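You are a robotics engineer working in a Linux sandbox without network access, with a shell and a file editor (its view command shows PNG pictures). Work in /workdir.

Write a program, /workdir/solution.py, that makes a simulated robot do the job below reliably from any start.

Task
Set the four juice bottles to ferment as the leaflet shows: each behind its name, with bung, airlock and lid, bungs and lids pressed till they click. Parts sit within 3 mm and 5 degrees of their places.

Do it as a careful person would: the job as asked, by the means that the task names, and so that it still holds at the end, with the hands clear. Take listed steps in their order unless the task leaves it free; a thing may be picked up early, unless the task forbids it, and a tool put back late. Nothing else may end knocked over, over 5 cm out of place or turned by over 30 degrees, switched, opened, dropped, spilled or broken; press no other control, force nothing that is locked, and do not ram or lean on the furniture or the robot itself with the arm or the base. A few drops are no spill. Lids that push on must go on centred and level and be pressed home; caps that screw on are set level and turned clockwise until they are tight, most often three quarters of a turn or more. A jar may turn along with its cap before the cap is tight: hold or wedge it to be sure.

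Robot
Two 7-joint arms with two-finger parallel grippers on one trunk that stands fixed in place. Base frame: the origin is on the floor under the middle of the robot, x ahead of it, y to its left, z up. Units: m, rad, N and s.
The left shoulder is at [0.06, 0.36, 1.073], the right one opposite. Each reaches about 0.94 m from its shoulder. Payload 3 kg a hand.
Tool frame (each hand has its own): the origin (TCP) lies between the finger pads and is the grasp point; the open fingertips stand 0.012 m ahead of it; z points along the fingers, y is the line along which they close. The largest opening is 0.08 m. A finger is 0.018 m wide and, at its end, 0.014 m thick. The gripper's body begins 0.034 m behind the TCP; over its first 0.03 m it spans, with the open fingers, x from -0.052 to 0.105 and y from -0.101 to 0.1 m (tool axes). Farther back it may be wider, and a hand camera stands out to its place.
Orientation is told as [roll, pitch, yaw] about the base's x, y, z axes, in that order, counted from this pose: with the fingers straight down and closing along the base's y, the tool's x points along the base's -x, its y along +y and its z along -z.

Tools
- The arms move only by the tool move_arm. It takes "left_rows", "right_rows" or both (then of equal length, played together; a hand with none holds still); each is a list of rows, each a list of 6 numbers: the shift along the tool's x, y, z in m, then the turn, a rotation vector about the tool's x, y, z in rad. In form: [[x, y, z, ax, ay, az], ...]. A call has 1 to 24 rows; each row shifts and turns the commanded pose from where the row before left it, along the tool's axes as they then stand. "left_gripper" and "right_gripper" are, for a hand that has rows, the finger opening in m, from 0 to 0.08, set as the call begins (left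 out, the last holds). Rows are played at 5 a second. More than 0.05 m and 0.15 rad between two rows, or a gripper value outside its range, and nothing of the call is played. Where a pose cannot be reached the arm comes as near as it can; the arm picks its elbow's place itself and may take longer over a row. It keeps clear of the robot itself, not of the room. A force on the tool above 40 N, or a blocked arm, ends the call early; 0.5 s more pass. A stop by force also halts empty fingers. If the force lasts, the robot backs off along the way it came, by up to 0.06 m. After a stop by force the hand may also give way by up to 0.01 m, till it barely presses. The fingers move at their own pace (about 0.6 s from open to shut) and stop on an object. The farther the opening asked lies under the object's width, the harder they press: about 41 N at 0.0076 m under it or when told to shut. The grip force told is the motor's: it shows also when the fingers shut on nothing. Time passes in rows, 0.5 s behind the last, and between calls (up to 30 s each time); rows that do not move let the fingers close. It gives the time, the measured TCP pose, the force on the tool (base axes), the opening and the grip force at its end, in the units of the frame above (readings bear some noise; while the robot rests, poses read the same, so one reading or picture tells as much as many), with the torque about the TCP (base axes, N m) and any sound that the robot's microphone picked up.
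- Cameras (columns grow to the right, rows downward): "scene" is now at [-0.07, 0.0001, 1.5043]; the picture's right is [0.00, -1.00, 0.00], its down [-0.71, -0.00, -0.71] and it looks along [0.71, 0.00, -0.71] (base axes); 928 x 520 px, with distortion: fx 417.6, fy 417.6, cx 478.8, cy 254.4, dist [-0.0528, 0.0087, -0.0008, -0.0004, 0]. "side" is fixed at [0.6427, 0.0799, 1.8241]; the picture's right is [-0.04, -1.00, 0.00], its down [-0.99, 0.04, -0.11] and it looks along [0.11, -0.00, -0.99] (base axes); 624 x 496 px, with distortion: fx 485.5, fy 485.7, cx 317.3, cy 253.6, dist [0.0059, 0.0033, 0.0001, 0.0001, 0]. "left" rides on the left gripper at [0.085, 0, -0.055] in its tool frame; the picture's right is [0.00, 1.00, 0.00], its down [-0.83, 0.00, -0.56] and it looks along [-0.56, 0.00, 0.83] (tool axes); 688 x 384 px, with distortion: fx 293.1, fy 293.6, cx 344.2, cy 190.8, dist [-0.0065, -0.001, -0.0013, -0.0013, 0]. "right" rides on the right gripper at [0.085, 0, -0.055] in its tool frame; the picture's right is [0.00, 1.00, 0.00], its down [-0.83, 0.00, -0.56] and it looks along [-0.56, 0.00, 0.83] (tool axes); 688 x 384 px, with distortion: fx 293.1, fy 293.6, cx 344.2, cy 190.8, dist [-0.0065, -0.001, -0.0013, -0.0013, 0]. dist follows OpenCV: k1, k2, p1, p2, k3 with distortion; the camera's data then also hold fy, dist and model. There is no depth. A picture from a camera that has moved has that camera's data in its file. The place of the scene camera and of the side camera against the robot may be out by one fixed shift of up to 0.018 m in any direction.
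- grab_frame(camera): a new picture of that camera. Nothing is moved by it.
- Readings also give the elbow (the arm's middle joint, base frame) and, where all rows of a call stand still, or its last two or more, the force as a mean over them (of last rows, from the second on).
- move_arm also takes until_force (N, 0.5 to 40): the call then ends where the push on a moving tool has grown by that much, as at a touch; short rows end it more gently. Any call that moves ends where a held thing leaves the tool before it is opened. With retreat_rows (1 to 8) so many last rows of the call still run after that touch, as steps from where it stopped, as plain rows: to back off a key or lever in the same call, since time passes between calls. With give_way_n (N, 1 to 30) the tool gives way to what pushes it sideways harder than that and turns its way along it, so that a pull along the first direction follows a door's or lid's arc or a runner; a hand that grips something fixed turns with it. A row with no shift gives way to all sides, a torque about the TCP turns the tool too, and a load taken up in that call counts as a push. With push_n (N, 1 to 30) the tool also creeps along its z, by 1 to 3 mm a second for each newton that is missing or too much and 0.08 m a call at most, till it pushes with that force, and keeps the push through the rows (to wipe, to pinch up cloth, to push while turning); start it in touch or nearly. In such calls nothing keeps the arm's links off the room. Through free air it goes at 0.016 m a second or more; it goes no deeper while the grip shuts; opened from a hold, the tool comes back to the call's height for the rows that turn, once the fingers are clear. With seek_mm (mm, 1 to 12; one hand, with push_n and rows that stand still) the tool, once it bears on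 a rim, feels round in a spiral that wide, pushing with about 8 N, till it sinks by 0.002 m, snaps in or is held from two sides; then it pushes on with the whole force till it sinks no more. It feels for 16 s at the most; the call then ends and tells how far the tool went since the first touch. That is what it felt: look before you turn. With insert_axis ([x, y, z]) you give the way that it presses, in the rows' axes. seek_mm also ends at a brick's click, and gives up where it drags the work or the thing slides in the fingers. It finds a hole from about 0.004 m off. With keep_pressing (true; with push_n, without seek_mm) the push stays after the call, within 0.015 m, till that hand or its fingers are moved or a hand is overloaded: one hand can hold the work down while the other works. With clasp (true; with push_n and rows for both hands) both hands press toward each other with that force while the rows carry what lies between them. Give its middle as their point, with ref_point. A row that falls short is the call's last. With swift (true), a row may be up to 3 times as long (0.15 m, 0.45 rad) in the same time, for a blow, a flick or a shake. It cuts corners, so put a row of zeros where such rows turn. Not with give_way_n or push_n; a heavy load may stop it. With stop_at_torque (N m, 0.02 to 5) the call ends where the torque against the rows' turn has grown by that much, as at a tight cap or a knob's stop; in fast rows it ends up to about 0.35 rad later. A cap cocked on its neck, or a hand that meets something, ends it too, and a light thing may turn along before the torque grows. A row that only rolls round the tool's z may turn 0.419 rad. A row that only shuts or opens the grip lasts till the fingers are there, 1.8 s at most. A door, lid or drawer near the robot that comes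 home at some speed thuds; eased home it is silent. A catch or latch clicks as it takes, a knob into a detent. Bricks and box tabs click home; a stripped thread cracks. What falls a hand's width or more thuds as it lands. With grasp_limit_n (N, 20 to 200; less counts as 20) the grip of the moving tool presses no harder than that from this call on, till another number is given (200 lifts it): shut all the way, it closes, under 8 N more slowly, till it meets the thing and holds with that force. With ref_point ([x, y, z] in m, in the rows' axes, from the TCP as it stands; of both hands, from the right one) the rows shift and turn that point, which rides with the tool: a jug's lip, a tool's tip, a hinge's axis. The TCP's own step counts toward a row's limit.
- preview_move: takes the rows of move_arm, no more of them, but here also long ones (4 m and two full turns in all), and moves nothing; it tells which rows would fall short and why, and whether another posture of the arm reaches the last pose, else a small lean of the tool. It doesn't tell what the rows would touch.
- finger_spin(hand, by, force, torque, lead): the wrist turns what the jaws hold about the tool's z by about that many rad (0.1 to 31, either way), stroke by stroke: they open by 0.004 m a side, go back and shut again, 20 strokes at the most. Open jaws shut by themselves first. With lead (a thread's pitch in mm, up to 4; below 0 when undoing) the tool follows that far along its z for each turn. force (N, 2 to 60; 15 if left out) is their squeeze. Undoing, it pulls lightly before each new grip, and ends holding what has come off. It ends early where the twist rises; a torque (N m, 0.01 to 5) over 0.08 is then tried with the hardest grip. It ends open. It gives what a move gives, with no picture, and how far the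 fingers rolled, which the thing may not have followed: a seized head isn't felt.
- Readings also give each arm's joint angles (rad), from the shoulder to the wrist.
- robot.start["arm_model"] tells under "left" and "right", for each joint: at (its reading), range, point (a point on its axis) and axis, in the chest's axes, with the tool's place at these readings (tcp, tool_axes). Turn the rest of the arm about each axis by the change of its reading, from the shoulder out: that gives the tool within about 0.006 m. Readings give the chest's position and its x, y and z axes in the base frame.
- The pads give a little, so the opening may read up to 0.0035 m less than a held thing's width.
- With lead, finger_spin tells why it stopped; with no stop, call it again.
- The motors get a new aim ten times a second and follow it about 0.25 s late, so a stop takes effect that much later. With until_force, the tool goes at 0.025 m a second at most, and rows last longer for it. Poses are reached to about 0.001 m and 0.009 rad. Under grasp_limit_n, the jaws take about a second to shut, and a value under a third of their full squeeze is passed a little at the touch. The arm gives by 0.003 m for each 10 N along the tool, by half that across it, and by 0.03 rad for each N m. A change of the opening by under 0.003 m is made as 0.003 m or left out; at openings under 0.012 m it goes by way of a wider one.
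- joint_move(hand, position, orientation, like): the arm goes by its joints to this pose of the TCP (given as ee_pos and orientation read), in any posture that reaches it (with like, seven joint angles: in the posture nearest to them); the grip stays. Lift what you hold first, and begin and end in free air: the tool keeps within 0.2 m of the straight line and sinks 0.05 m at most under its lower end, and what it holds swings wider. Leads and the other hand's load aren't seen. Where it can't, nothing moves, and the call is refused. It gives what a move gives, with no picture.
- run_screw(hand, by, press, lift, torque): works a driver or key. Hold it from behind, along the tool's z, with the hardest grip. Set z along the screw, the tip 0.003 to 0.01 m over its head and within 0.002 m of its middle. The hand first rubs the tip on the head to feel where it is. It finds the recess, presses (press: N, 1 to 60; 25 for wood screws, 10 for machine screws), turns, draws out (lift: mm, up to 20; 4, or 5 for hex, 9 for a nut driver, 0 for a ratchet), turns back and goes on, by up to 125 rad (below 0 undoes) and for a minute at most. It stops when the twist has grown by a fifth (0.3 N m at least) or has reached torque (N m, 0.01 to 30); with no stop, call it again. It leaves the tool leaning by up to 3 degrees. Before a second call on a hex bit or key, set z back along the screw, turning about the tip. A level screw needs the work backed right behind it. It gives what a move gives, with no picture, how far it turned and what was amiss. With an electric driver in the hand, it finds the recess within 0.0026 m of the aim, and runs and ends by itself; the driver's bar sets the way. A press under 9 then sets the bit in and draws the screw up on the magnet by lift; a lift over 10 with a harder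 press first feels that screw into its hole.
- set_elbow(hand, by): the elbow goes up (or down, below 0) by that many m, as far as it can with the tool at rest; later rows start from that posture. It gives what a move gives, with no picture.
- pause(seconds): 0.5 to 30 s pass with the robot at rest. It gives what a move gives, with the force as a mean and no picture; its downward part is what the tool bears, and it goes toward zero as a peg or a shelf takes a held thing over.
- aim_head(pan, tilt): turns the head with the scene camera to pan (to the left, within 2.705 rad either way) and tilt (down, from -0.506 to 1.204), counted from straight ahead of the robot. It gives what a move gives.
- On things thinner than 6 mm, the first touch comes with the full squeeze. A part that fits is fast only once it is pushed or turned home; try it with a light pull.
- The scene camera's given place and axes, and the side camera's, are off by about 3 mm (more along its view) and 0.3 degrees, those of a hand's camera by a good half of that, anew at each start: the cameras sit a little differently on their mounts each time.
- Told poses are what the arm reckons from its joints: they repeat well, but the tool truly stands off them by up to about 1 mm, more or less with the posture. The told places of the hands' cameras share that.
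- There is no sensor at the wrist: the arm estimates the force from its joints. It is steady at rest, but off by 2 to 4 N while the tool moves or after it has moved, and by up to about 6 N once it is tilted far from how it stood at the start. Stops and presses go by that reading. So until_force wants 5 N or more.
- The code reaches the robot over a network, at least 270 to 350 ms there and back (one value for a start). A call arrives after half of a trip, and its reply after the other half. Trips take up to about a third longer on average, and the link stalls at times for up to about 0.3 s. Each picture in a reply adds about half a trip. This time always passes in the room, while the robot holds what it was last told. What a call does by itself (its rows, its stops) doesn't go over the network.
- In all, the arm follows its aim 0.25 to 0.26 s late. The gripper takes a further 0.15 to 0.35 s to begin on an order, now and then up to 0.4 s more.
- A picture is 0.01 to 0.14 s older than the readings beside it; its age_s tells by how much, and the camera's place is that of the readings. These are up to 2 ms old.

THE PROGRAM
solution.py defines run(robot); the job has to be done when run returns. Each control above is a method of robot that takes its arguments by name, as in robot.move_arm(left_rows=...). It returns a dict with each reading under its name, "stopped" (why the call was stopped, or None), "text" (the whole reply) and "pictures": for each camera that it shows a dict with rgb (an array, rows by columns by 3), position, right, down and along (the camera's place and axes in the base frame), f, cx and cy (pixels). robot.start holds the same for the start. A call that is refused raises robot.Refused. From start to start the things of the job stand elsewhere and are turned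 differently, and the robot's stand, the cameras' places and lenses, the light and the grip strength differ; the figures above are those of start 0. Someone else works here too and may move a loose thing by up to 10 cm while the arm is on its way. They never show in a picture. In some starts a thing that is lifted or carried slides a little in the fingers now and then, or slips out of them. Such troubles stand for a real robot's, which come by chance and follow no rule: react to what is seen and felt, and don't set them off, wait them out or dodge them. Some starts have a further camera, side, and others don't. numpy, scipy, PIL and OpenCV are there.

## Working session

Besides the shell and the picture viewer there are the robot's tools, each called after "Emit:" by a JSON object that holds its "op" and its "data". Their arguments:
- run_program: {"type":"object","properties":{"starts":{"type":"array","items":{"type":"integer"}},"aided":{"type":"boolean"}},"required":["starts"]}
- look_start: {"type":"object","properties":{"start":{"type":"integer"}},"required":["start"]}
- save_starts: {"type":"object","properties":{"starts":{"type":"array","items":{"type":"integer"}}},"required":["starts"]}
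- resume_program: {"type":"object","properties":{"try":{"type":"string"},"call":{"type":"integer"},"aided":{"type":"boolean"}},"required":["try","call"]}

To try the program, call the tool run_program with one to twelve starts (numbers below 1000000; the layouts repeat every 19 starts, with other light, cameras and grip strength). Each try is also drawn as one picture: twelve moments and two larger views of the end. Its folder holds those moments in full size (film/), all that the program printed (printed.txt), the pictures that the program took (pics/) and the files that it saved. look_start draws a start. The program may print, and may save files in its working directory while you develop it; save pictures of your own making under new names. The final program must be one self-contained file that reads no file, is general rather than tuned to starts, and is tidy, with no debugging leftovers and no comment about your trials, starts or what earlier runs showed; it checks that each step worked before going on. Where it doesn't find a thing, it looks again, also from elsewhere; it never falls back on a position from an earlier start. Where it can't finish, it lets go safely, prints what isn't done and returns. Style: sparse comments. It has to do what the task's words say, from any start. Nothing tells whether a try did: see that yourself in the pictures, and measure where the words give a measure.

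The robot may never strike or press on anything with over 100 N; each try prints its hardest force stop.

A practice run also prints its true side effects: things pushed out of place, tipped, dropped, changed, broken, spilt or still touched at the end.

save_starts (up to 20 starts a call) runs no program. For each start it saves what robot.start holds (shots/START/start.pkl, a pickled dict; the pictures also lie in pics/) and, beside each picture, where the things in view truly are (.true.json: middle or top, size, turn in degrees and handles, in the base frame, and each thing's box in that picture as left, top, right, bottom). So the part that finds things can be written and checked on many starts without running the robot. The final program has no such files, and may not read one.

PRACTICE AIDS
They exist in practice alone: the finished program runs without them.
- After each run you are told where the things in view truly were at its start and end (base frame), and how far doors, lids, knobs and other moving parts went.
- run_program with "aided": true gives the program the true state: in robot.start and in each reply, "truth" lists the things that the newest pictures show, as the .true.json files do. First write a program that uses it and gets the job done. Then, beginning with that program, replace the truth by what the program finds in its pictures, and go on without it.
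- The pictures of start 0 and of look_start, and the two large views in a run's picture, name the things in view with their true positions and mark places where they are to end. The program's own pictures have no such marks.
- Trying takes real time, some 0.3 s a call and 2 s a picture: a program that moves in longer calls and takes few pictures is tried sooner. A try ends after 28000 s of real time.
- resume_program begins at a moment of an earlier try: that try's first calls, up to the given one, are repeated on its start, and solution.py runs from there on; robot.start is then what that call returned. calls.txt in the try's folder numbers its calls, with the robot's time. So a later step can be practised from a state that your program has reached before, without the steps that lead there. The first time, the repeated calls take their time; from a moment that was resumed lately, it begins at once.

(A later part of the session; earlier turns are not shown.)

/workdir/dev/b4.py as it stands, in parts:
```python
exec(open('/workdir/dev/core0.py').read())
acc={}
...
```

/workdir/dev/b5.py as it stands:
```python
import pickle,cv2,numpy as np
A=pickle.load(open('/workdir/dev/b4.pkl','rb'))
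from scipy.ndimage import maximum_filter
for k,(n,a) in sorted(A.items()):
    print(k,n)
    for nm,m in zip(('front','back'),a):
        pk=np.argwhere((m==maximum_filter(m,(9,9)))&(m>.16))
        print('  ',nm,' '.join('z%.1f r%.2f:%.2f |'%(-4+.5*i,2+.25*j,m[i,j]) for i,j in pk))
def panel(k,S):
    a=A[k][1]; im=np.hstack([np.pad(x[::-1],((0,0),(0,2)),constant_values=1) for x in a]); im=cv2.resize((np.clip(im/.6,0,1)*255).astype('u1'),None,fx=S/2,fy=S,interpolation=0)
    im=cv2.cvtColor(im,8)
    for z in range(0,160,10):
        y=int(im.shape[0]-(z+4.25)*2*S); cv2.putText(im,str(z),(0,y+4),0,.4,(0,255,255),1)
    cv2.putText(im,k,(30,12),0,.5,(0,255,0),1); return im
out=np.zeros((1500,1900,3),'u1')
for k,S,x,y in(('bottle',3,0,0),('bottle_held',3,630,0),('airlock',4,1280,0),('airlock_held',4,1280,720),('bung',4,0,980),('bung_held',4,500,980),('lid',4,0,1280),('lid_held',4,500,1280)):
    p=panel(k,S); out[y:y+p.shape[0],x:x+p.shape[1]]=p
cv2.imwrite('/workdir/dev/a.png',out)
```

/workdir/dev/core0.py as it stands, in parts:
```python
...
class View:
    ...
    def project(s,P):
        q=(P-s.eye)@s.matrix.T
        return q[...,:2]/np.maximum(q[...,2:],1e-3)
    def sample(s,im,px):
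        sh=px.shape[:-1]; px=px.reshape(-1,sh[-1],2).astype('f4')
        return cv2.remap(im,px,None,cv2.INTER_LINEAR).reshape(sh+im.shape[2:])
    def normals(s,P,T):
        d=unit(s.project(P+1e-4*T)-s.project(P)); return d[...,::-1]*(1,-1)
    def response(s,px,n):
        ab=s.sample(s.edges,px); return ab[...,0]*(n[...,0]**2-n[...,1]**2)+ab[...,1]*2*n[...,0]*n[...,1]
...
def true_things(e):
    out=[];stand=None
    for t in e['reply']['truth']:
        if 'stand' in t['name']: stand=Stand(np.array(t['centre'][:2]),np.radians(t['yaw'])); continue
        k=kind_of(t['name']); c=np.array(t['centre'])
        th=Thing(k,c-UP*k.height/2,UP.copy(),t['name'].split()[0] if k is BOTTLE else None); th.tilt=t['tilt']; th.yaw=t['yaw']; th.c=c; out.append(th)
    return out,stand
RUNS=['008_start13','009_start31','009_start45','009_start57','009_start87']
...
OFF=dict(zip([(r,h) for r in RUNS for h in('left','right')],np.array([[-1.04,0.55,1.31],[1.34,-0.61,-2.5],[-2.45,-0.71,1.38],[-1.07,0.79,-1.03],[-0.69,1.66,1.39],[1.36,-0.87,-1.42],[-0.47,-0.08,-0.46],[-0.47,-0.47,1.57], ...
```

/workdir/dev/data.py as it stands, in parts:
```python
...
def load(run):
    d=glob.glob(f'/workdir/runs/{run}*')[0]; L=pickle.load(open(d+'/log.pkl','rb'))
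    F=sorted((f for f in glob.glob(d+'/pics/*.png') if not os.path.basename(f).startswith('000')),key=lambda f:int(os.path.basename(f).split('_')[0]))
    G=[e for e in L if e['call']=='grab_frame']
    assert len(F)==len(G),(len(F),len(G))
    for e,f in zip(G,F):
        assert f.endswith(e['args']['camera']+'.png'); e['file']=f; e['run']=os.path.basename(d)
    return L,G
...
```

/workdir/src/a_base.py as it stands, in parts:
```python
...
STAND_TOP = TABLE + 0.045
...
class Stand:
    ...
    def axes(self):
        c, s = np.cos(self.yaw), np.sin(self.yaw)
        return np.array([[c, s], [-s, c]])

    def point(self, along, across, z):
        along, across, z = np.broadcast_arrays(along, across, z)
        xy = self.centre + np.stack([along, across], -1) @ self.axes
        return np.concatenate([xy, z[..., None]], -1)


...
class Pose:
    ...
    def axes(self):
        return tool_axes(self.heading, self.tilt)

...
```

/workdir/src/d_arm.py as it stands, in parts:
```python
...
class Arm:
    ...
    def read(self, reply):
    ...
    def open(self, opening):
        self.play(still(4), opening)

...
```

View /workdir/dev/a.png

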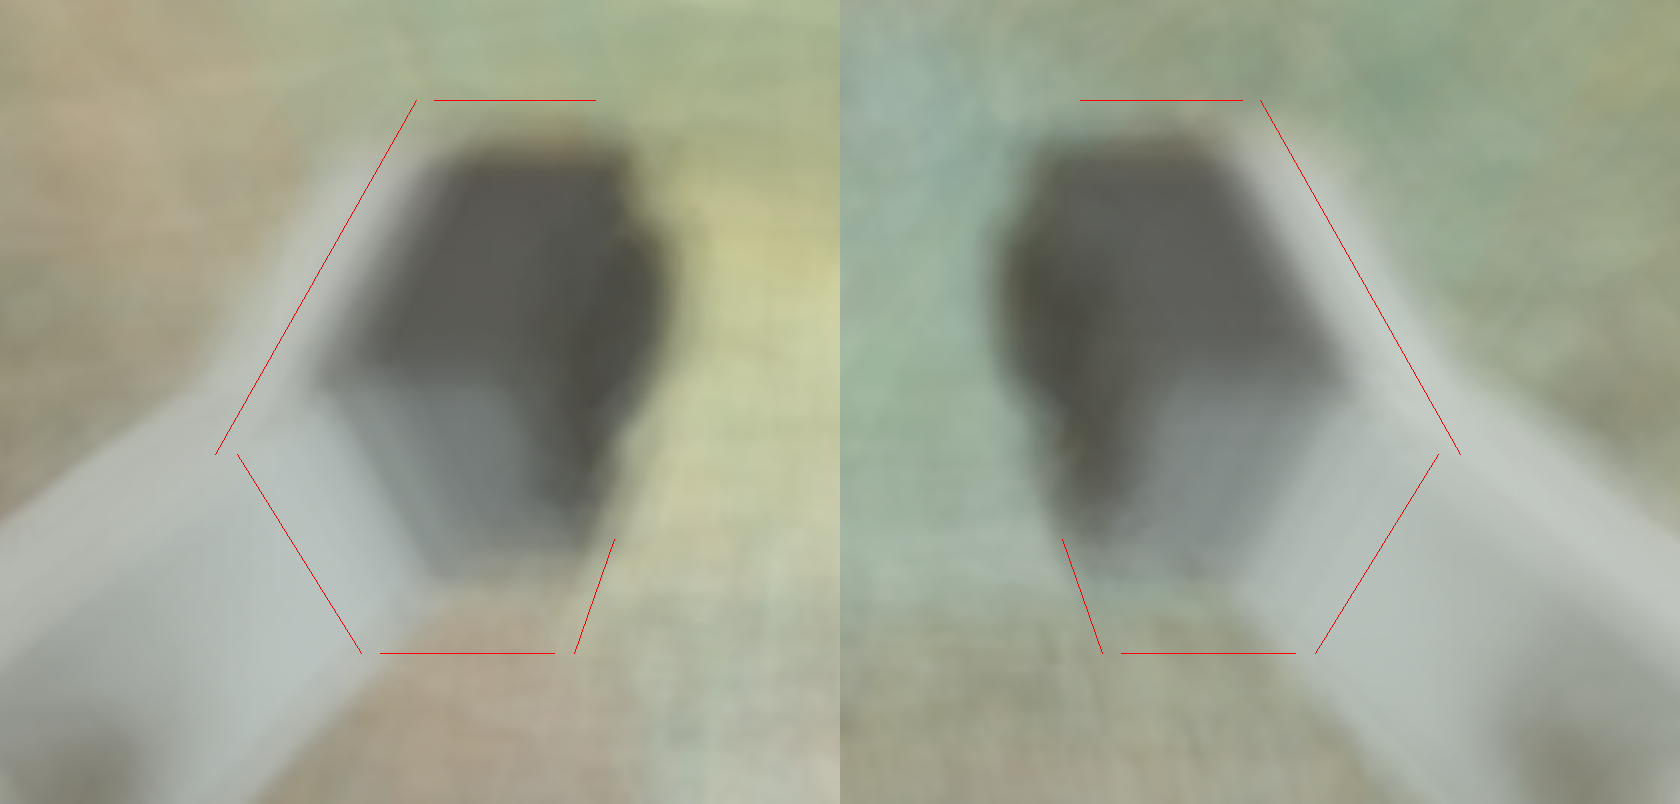

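```bash
cd /workdir; python3 - <<'E'
s=open('dev/core0.py').read()
s=s.replace("""        sh=px.shape[:-1]; px=px.reshape(-1,sh[-1],2).astype('f4')
        return cv2.remap(im,px,None,cv2.INTER_LINEAR).reshape(sh+im.shape[2:])""","""        sh=px.shape[:-1]; n=px.size//2; flat=np.resize(px.astype('f4'),(n//512+1,512,2))
        return cv2.remap(im,flat,None,cv2.INTER_LINEAR).reshape(-1,*im.shape[2:])[:n].reshape(sh+im.shape[2:])""")
open('dev/core0.py','w').write(s)
E
time python3 dev/b4.py; python3 dev/b5.py
```

```text
airlock 158
   front z1.5 r13.50:0.26 | z5.5 r14.25:0.27 | z23.0 r14.75:0.36 | z42.5 r13.75:0.18 | z43.0 r9.25:0.16 | z62.0 r9.25:0.20 | z63.0 r6.75:0.22 | z78.0 r14.50:0.21 |
   back z64.0 r7.00:0.24 | z77.5 r14.00:0.19 |
airlock_held 59
   front z-0.5 r3.00:0.24 | z23.0 r14.50:0.29 | z41.5 r13.25:0.20 |
   back z63.5 r6.75:0.18 |
bottle 140
   front z6.0 r30.25:0.29 | z19.0 r30.50:0.24 | z46.5 r30.50:0.38 | z62.0 r30.75:0.23 | z74.0 r30.75:0.21 | z79.0 r27.50:0.30 | z86.0 r30.25:0.39 | z87.5 r27.50:0.33 | z92.0 r30.00:0.29 | z102.0 r24.50:0.34 | z126.0 r10.50:0.24 | z149.5 r11.00:0.24 | z150.0 r15.00:0.17 |
   back z97.5 r28.50:0.29 | z101.5 r24.75:0.36 | z126.0 r10.50:0.16 | z150.0 r14.75:0.26 |
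bottle_held 60
   front z3.0 r29.75:0.38 | z6.0 r27.25:0.32 | z9.5 r20.75:0.26 | z15.0 r30.00:0.29 | z18.0 r23.50:0.28 | z22.0 r24.75:0.28 | z25.5 r25.75:0.28 | z46.5 r30.50:0.47 | z49.0 r26.25:0.17 | z61.0 r30.50:0.24 | z72.5 r30.50:0.25 | z80.5 r27.75:0.36 | z81.5 r25.50:0.39 | z86.0 r30.25:0.47 | z87.0 r27.75:0.46 | z91.0 r30.00:0.36 | z102.0 r24.50:0.31 | z149.0 r10.75:0.20 |
   back z102.0 r24.25:0.45 | z149.5 r15.25:0.20 |
bung 150
   front z11.5 r14.75:0.35 | z25.0 r5.75:0.41 | z25.5 r15.00:0.37 |
   back z25.5 r6.25:0.37 | z25.5 r15.25:0.38 |
bung_held 60
   front z0.0 r9.25:0.27 | z11.5 r14.50:0.21 | z25.0 r5.75:0.26 |
   back z26.0 r5.00:0.22 | z26.0 r14.00:0.24 |
lid 88
   front z0.0 r18.75:0.35 | z12.0 r18.50:0.46 |
   back z13.0 r17.50:0.44 |
lid_held 45
   front z0.5 r18.75:0.33 | z10.0 r17.75:0.24 | z14.0 r19.00:0.24 |
   back z12.5 r17.25:0.26 |
real	1m24.344s
user	1m16.239s
sys	0m5.747s
```

View /workdir/dev/a.png

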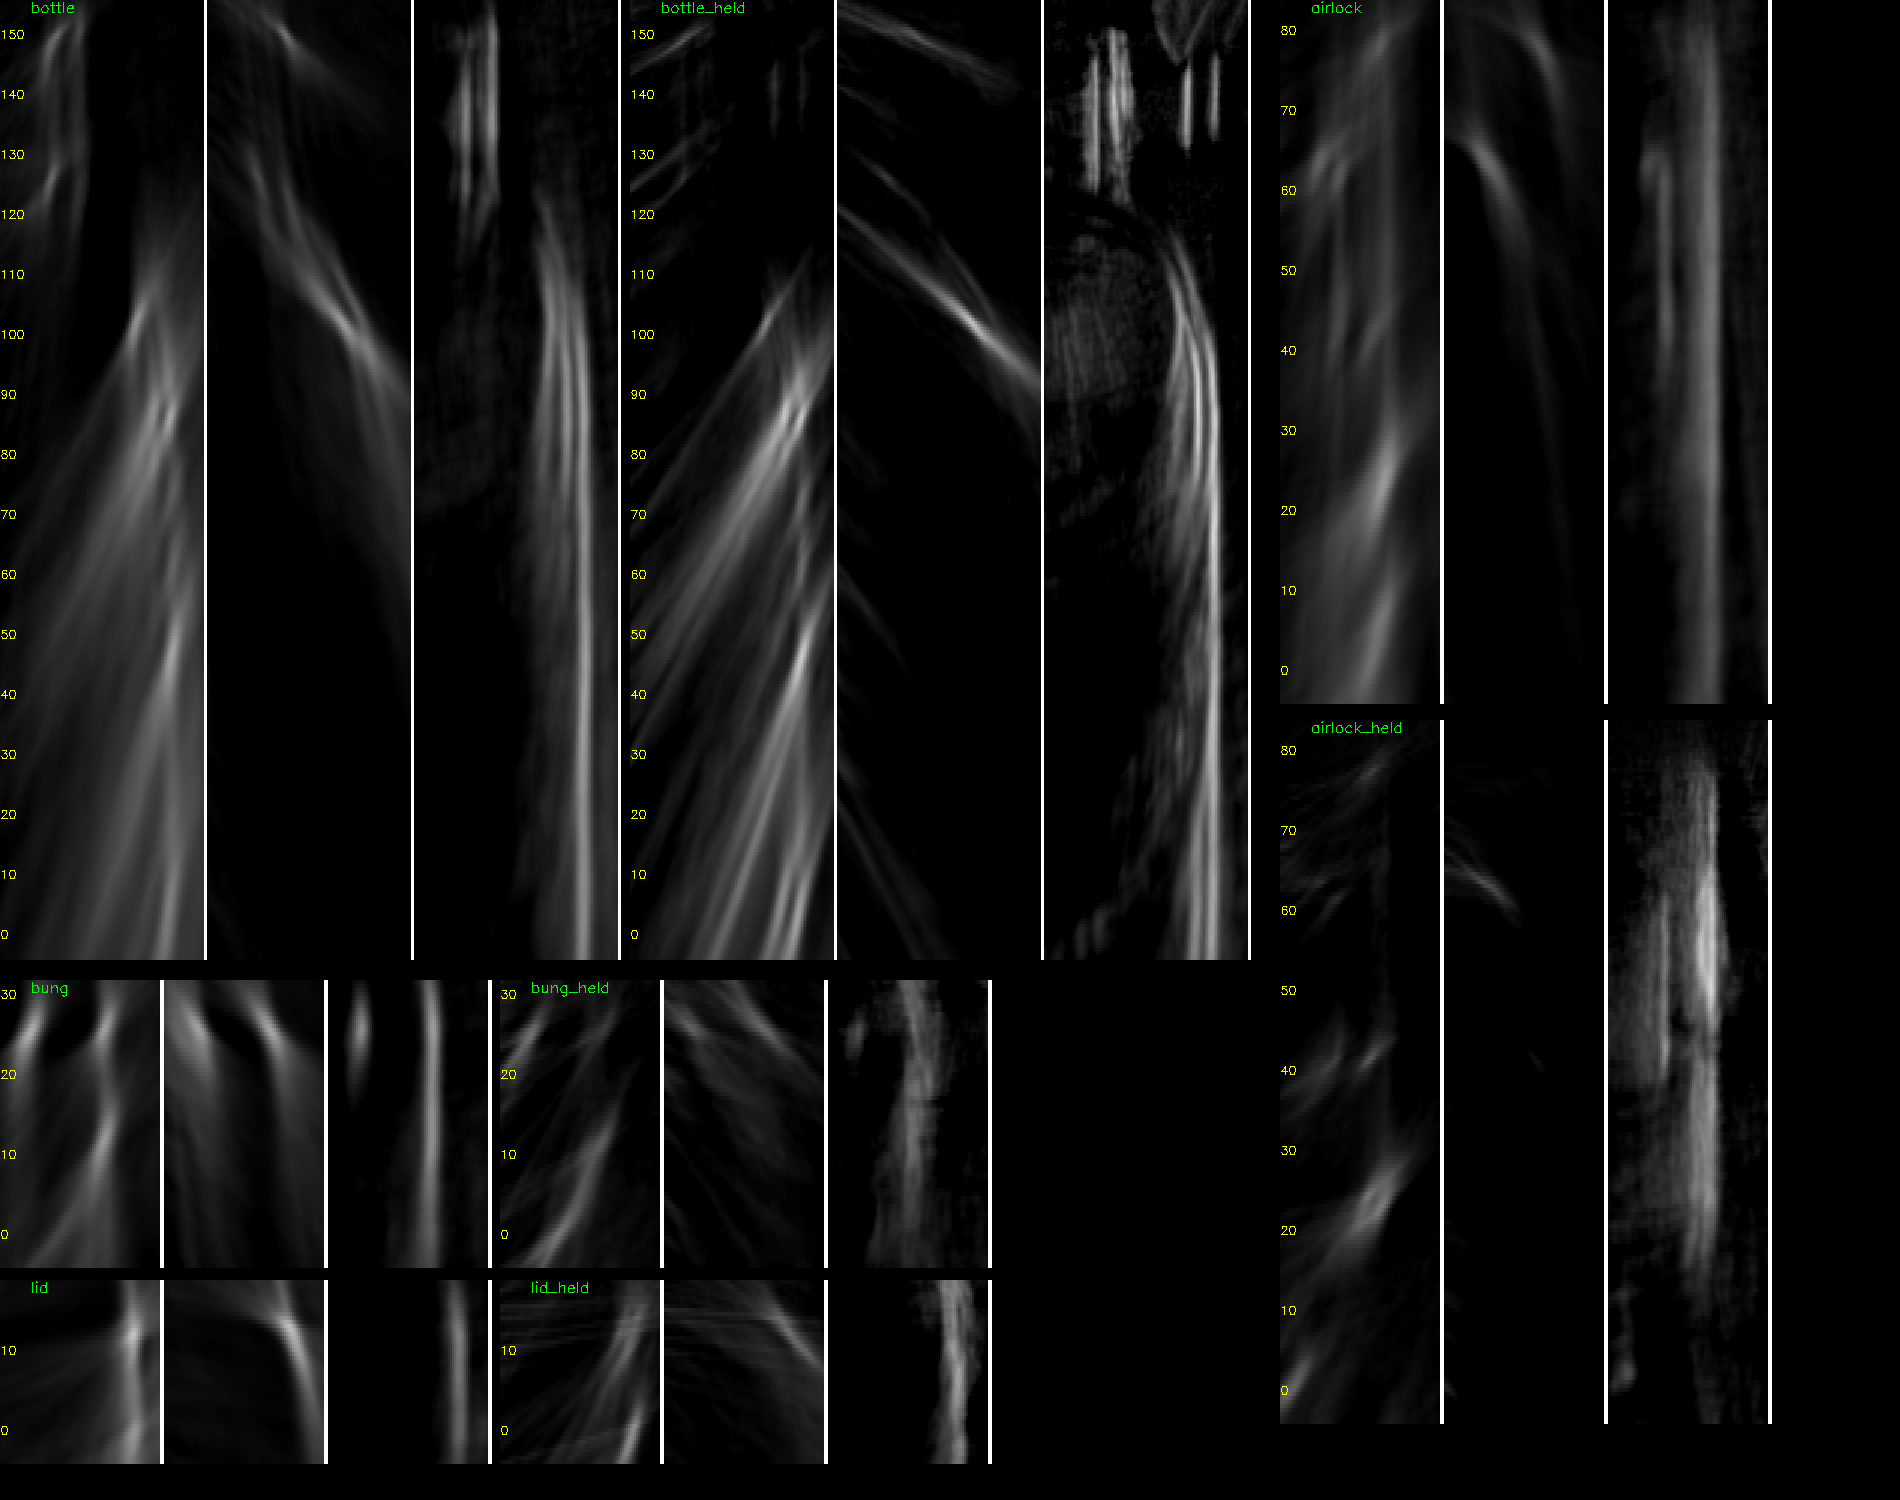

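```bash
cd /workdir; cat > dev/b6.py <<'E'
exec(open('/workdir/dev/core0.py').read())
acc=[];acc2=[];side=[]
for run in RUNS:
    L,G=load(run)
    for e in G:
        if e.get('tag') not in('names','survey','hover','after') or e['n']>45: continue
        T,st=true_things(e)
        if st is None: continue
        v=View(e,OFF[run,e['hand']])
        A,B=np.meshgrid(np.arange(-.17,.17,.00025),np.arange(-.05,.05,.00025))
        P=st.point(A,B,STAND_TOP); px=v.project(P); ok=(px>0).all(-1)&(px[...,0]<687)&(px[...,1]<270)
        acc.append((v.sample(v.rgb,px)*ok[...,None],ok))
        r=np.stack([v.response(px,v.normals(P,np.r_[d,0])) for d in st.axes],-1); acc2.append(r*ok[...,None])
        if e['tag']=='names' and ((v.eye[:2]-st.centre)@st.axes.T)[1]<0:
            A,Z=np.meshgrid(np.arange(-.17,.17,.00025),np.arange(.775,.71,-.00025)); side.append(v.sample(v.rgb,v.project(st.point(A,-.041,Z))))
n=sum(a[1]*1. for a in acc); im=sum(a[0] for a in acc)/n[...,None]; ed=sum(acc2)/n[...,None]
out=np.vstack([im*1.3,np.clip(ed[...,[0,1,1]]*500,0,255)]+side[:3])
cv2.imwrite('/workdir/dev/a.png',out[...,::-1])
from scipy.signal import find_peaks
a=ed[:,100:-100,0].mean(1); print('long',[(round(-50+i*.25,2),round(float(a[i]),2)) for i in find_peaks(a,.1)[0]])
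a=ed[90:-90,:,1].mean(0); print('cross',[(round(-170+i*.25,2),round(float(a[i]),2)) for i in find_peaks(a,.1)[0]])
E
python3 dev/b6.py; for r in 31 45 87; do echo == $r; grep -n -B3 -A3 '!!' runs/009_start$r/printed.txt | cut -c1-220; done
```

```text
long [(np.float64(-48.75), 0.16), (np.float64(-45.25), 0.19), (np.float64(-39.0), 0.54), (np.float64(-33.0), 0.48), (np.float64(33.25), 0.51), (np.float64(39.25), 0.44), (np.float64(49.0), 0.17)]
cross [(np.float64(-157.25), 0.47), (np.float64(-147.0), 0.4), (np.float64(-143.25), 0.28), (np.float64(-81.0), 0.62), (np.float64(-71.25), 0.53), (np.float64(-68.0), 0.44), (np.float64(-5.0), 0.68), (np.float64(5.5), 0.57), (np.float64(70.75), 0.62), (np.float64(80.75), 0.55), (np.float64(142.5), 0.22), (np.float64(147.0), 0.6), (np.float64(157.0), 0.59)]
== 31
32-[242 459s] not upright {'kind': 'airlock', 'base': array([ 0.7007, -0.281 ,  0.743 ]), 'axis': array([-0.0175,  0.9998, -0.    ]), 'juice': None, 'slot': None, 'home': False}
33-[242 459s] JOB airlock right 1 True cost 2.0 [ 0.856 -0.297  0.788] tilt 20 20 head -40 30
34-[251 476s] not seen in hand lifted 0.0282 ([0.856, -0.297, 0.786], 1)
35:[252 481s] !! move_arm stopped in row 14 (right hand): the held thing left the tool; the commanded pose is now the measured one [] [[0.438, 0.881, 0.129, 1.056, -0.119, 0.866, 0.037]]
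36-[252 481s] heard thud
37-[252 481s] TROUBLE stopped in row 14 (right hand): the held thing left the tool; the commanded pose is now the measured one
38-[270 514s] GUESSED LID
== 45
22-[187 367s] JOB airlock right 3 True cost 4.8 [ 0.639 -0.378  0.788] tilt -30 -30 head -110 -180
23-[204 409s] seated airlock left 0.2
24-[207 413s] JOB airlock right 2 True cost 1.5 [ 0.702 -0.383  0.788] tilt -20 -20 head 0 160
25:[218 439s] !! move_arm stopped in row 16 (right hand): the held thing left the tool; the commanded pose is now the measured one [] [[0.202, 0.695, 0.209, 1.414, -0.548, 1.114, -1.293]]
26-[218 439s] heard thud
27-[218 439s] TROUBLE stopped in row 16 (right hand): the held thing left the tool; the commanded pose is now the measured one
28-[236 473s] GUESSED LID
== 87
39-[350 675s] seated lid left 1.9
40-[353 681s] press clicked F [-2.2  0.2 17.1] sank 1.4
41-[357 687s] JOB lid right 3 True cost 0.9 [ 0.794  -0.225   0.7434] tilt 10 10 head -40 40
42:[369 712s] !! move_arm stopped in row 10 (right hand): the held thing left the tool; the commanded pose is now the measured one [] [[0.67, 0.702, -0.15, 1.445, 0.033, 0.845, 0.408]]
43-[369 712s] heard thud
44-[369 712s] TROUBLE stopped in row 10 (right hand): the held thing left the tool; the commanded pose is now the measured one
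45-[387 746s] GUESSED LID[ WARN:0@11.192] global loadsave.cpp:1063 imwrite_ Unsupported depth image for selected encoder is fallbacked to CV_8U.
```

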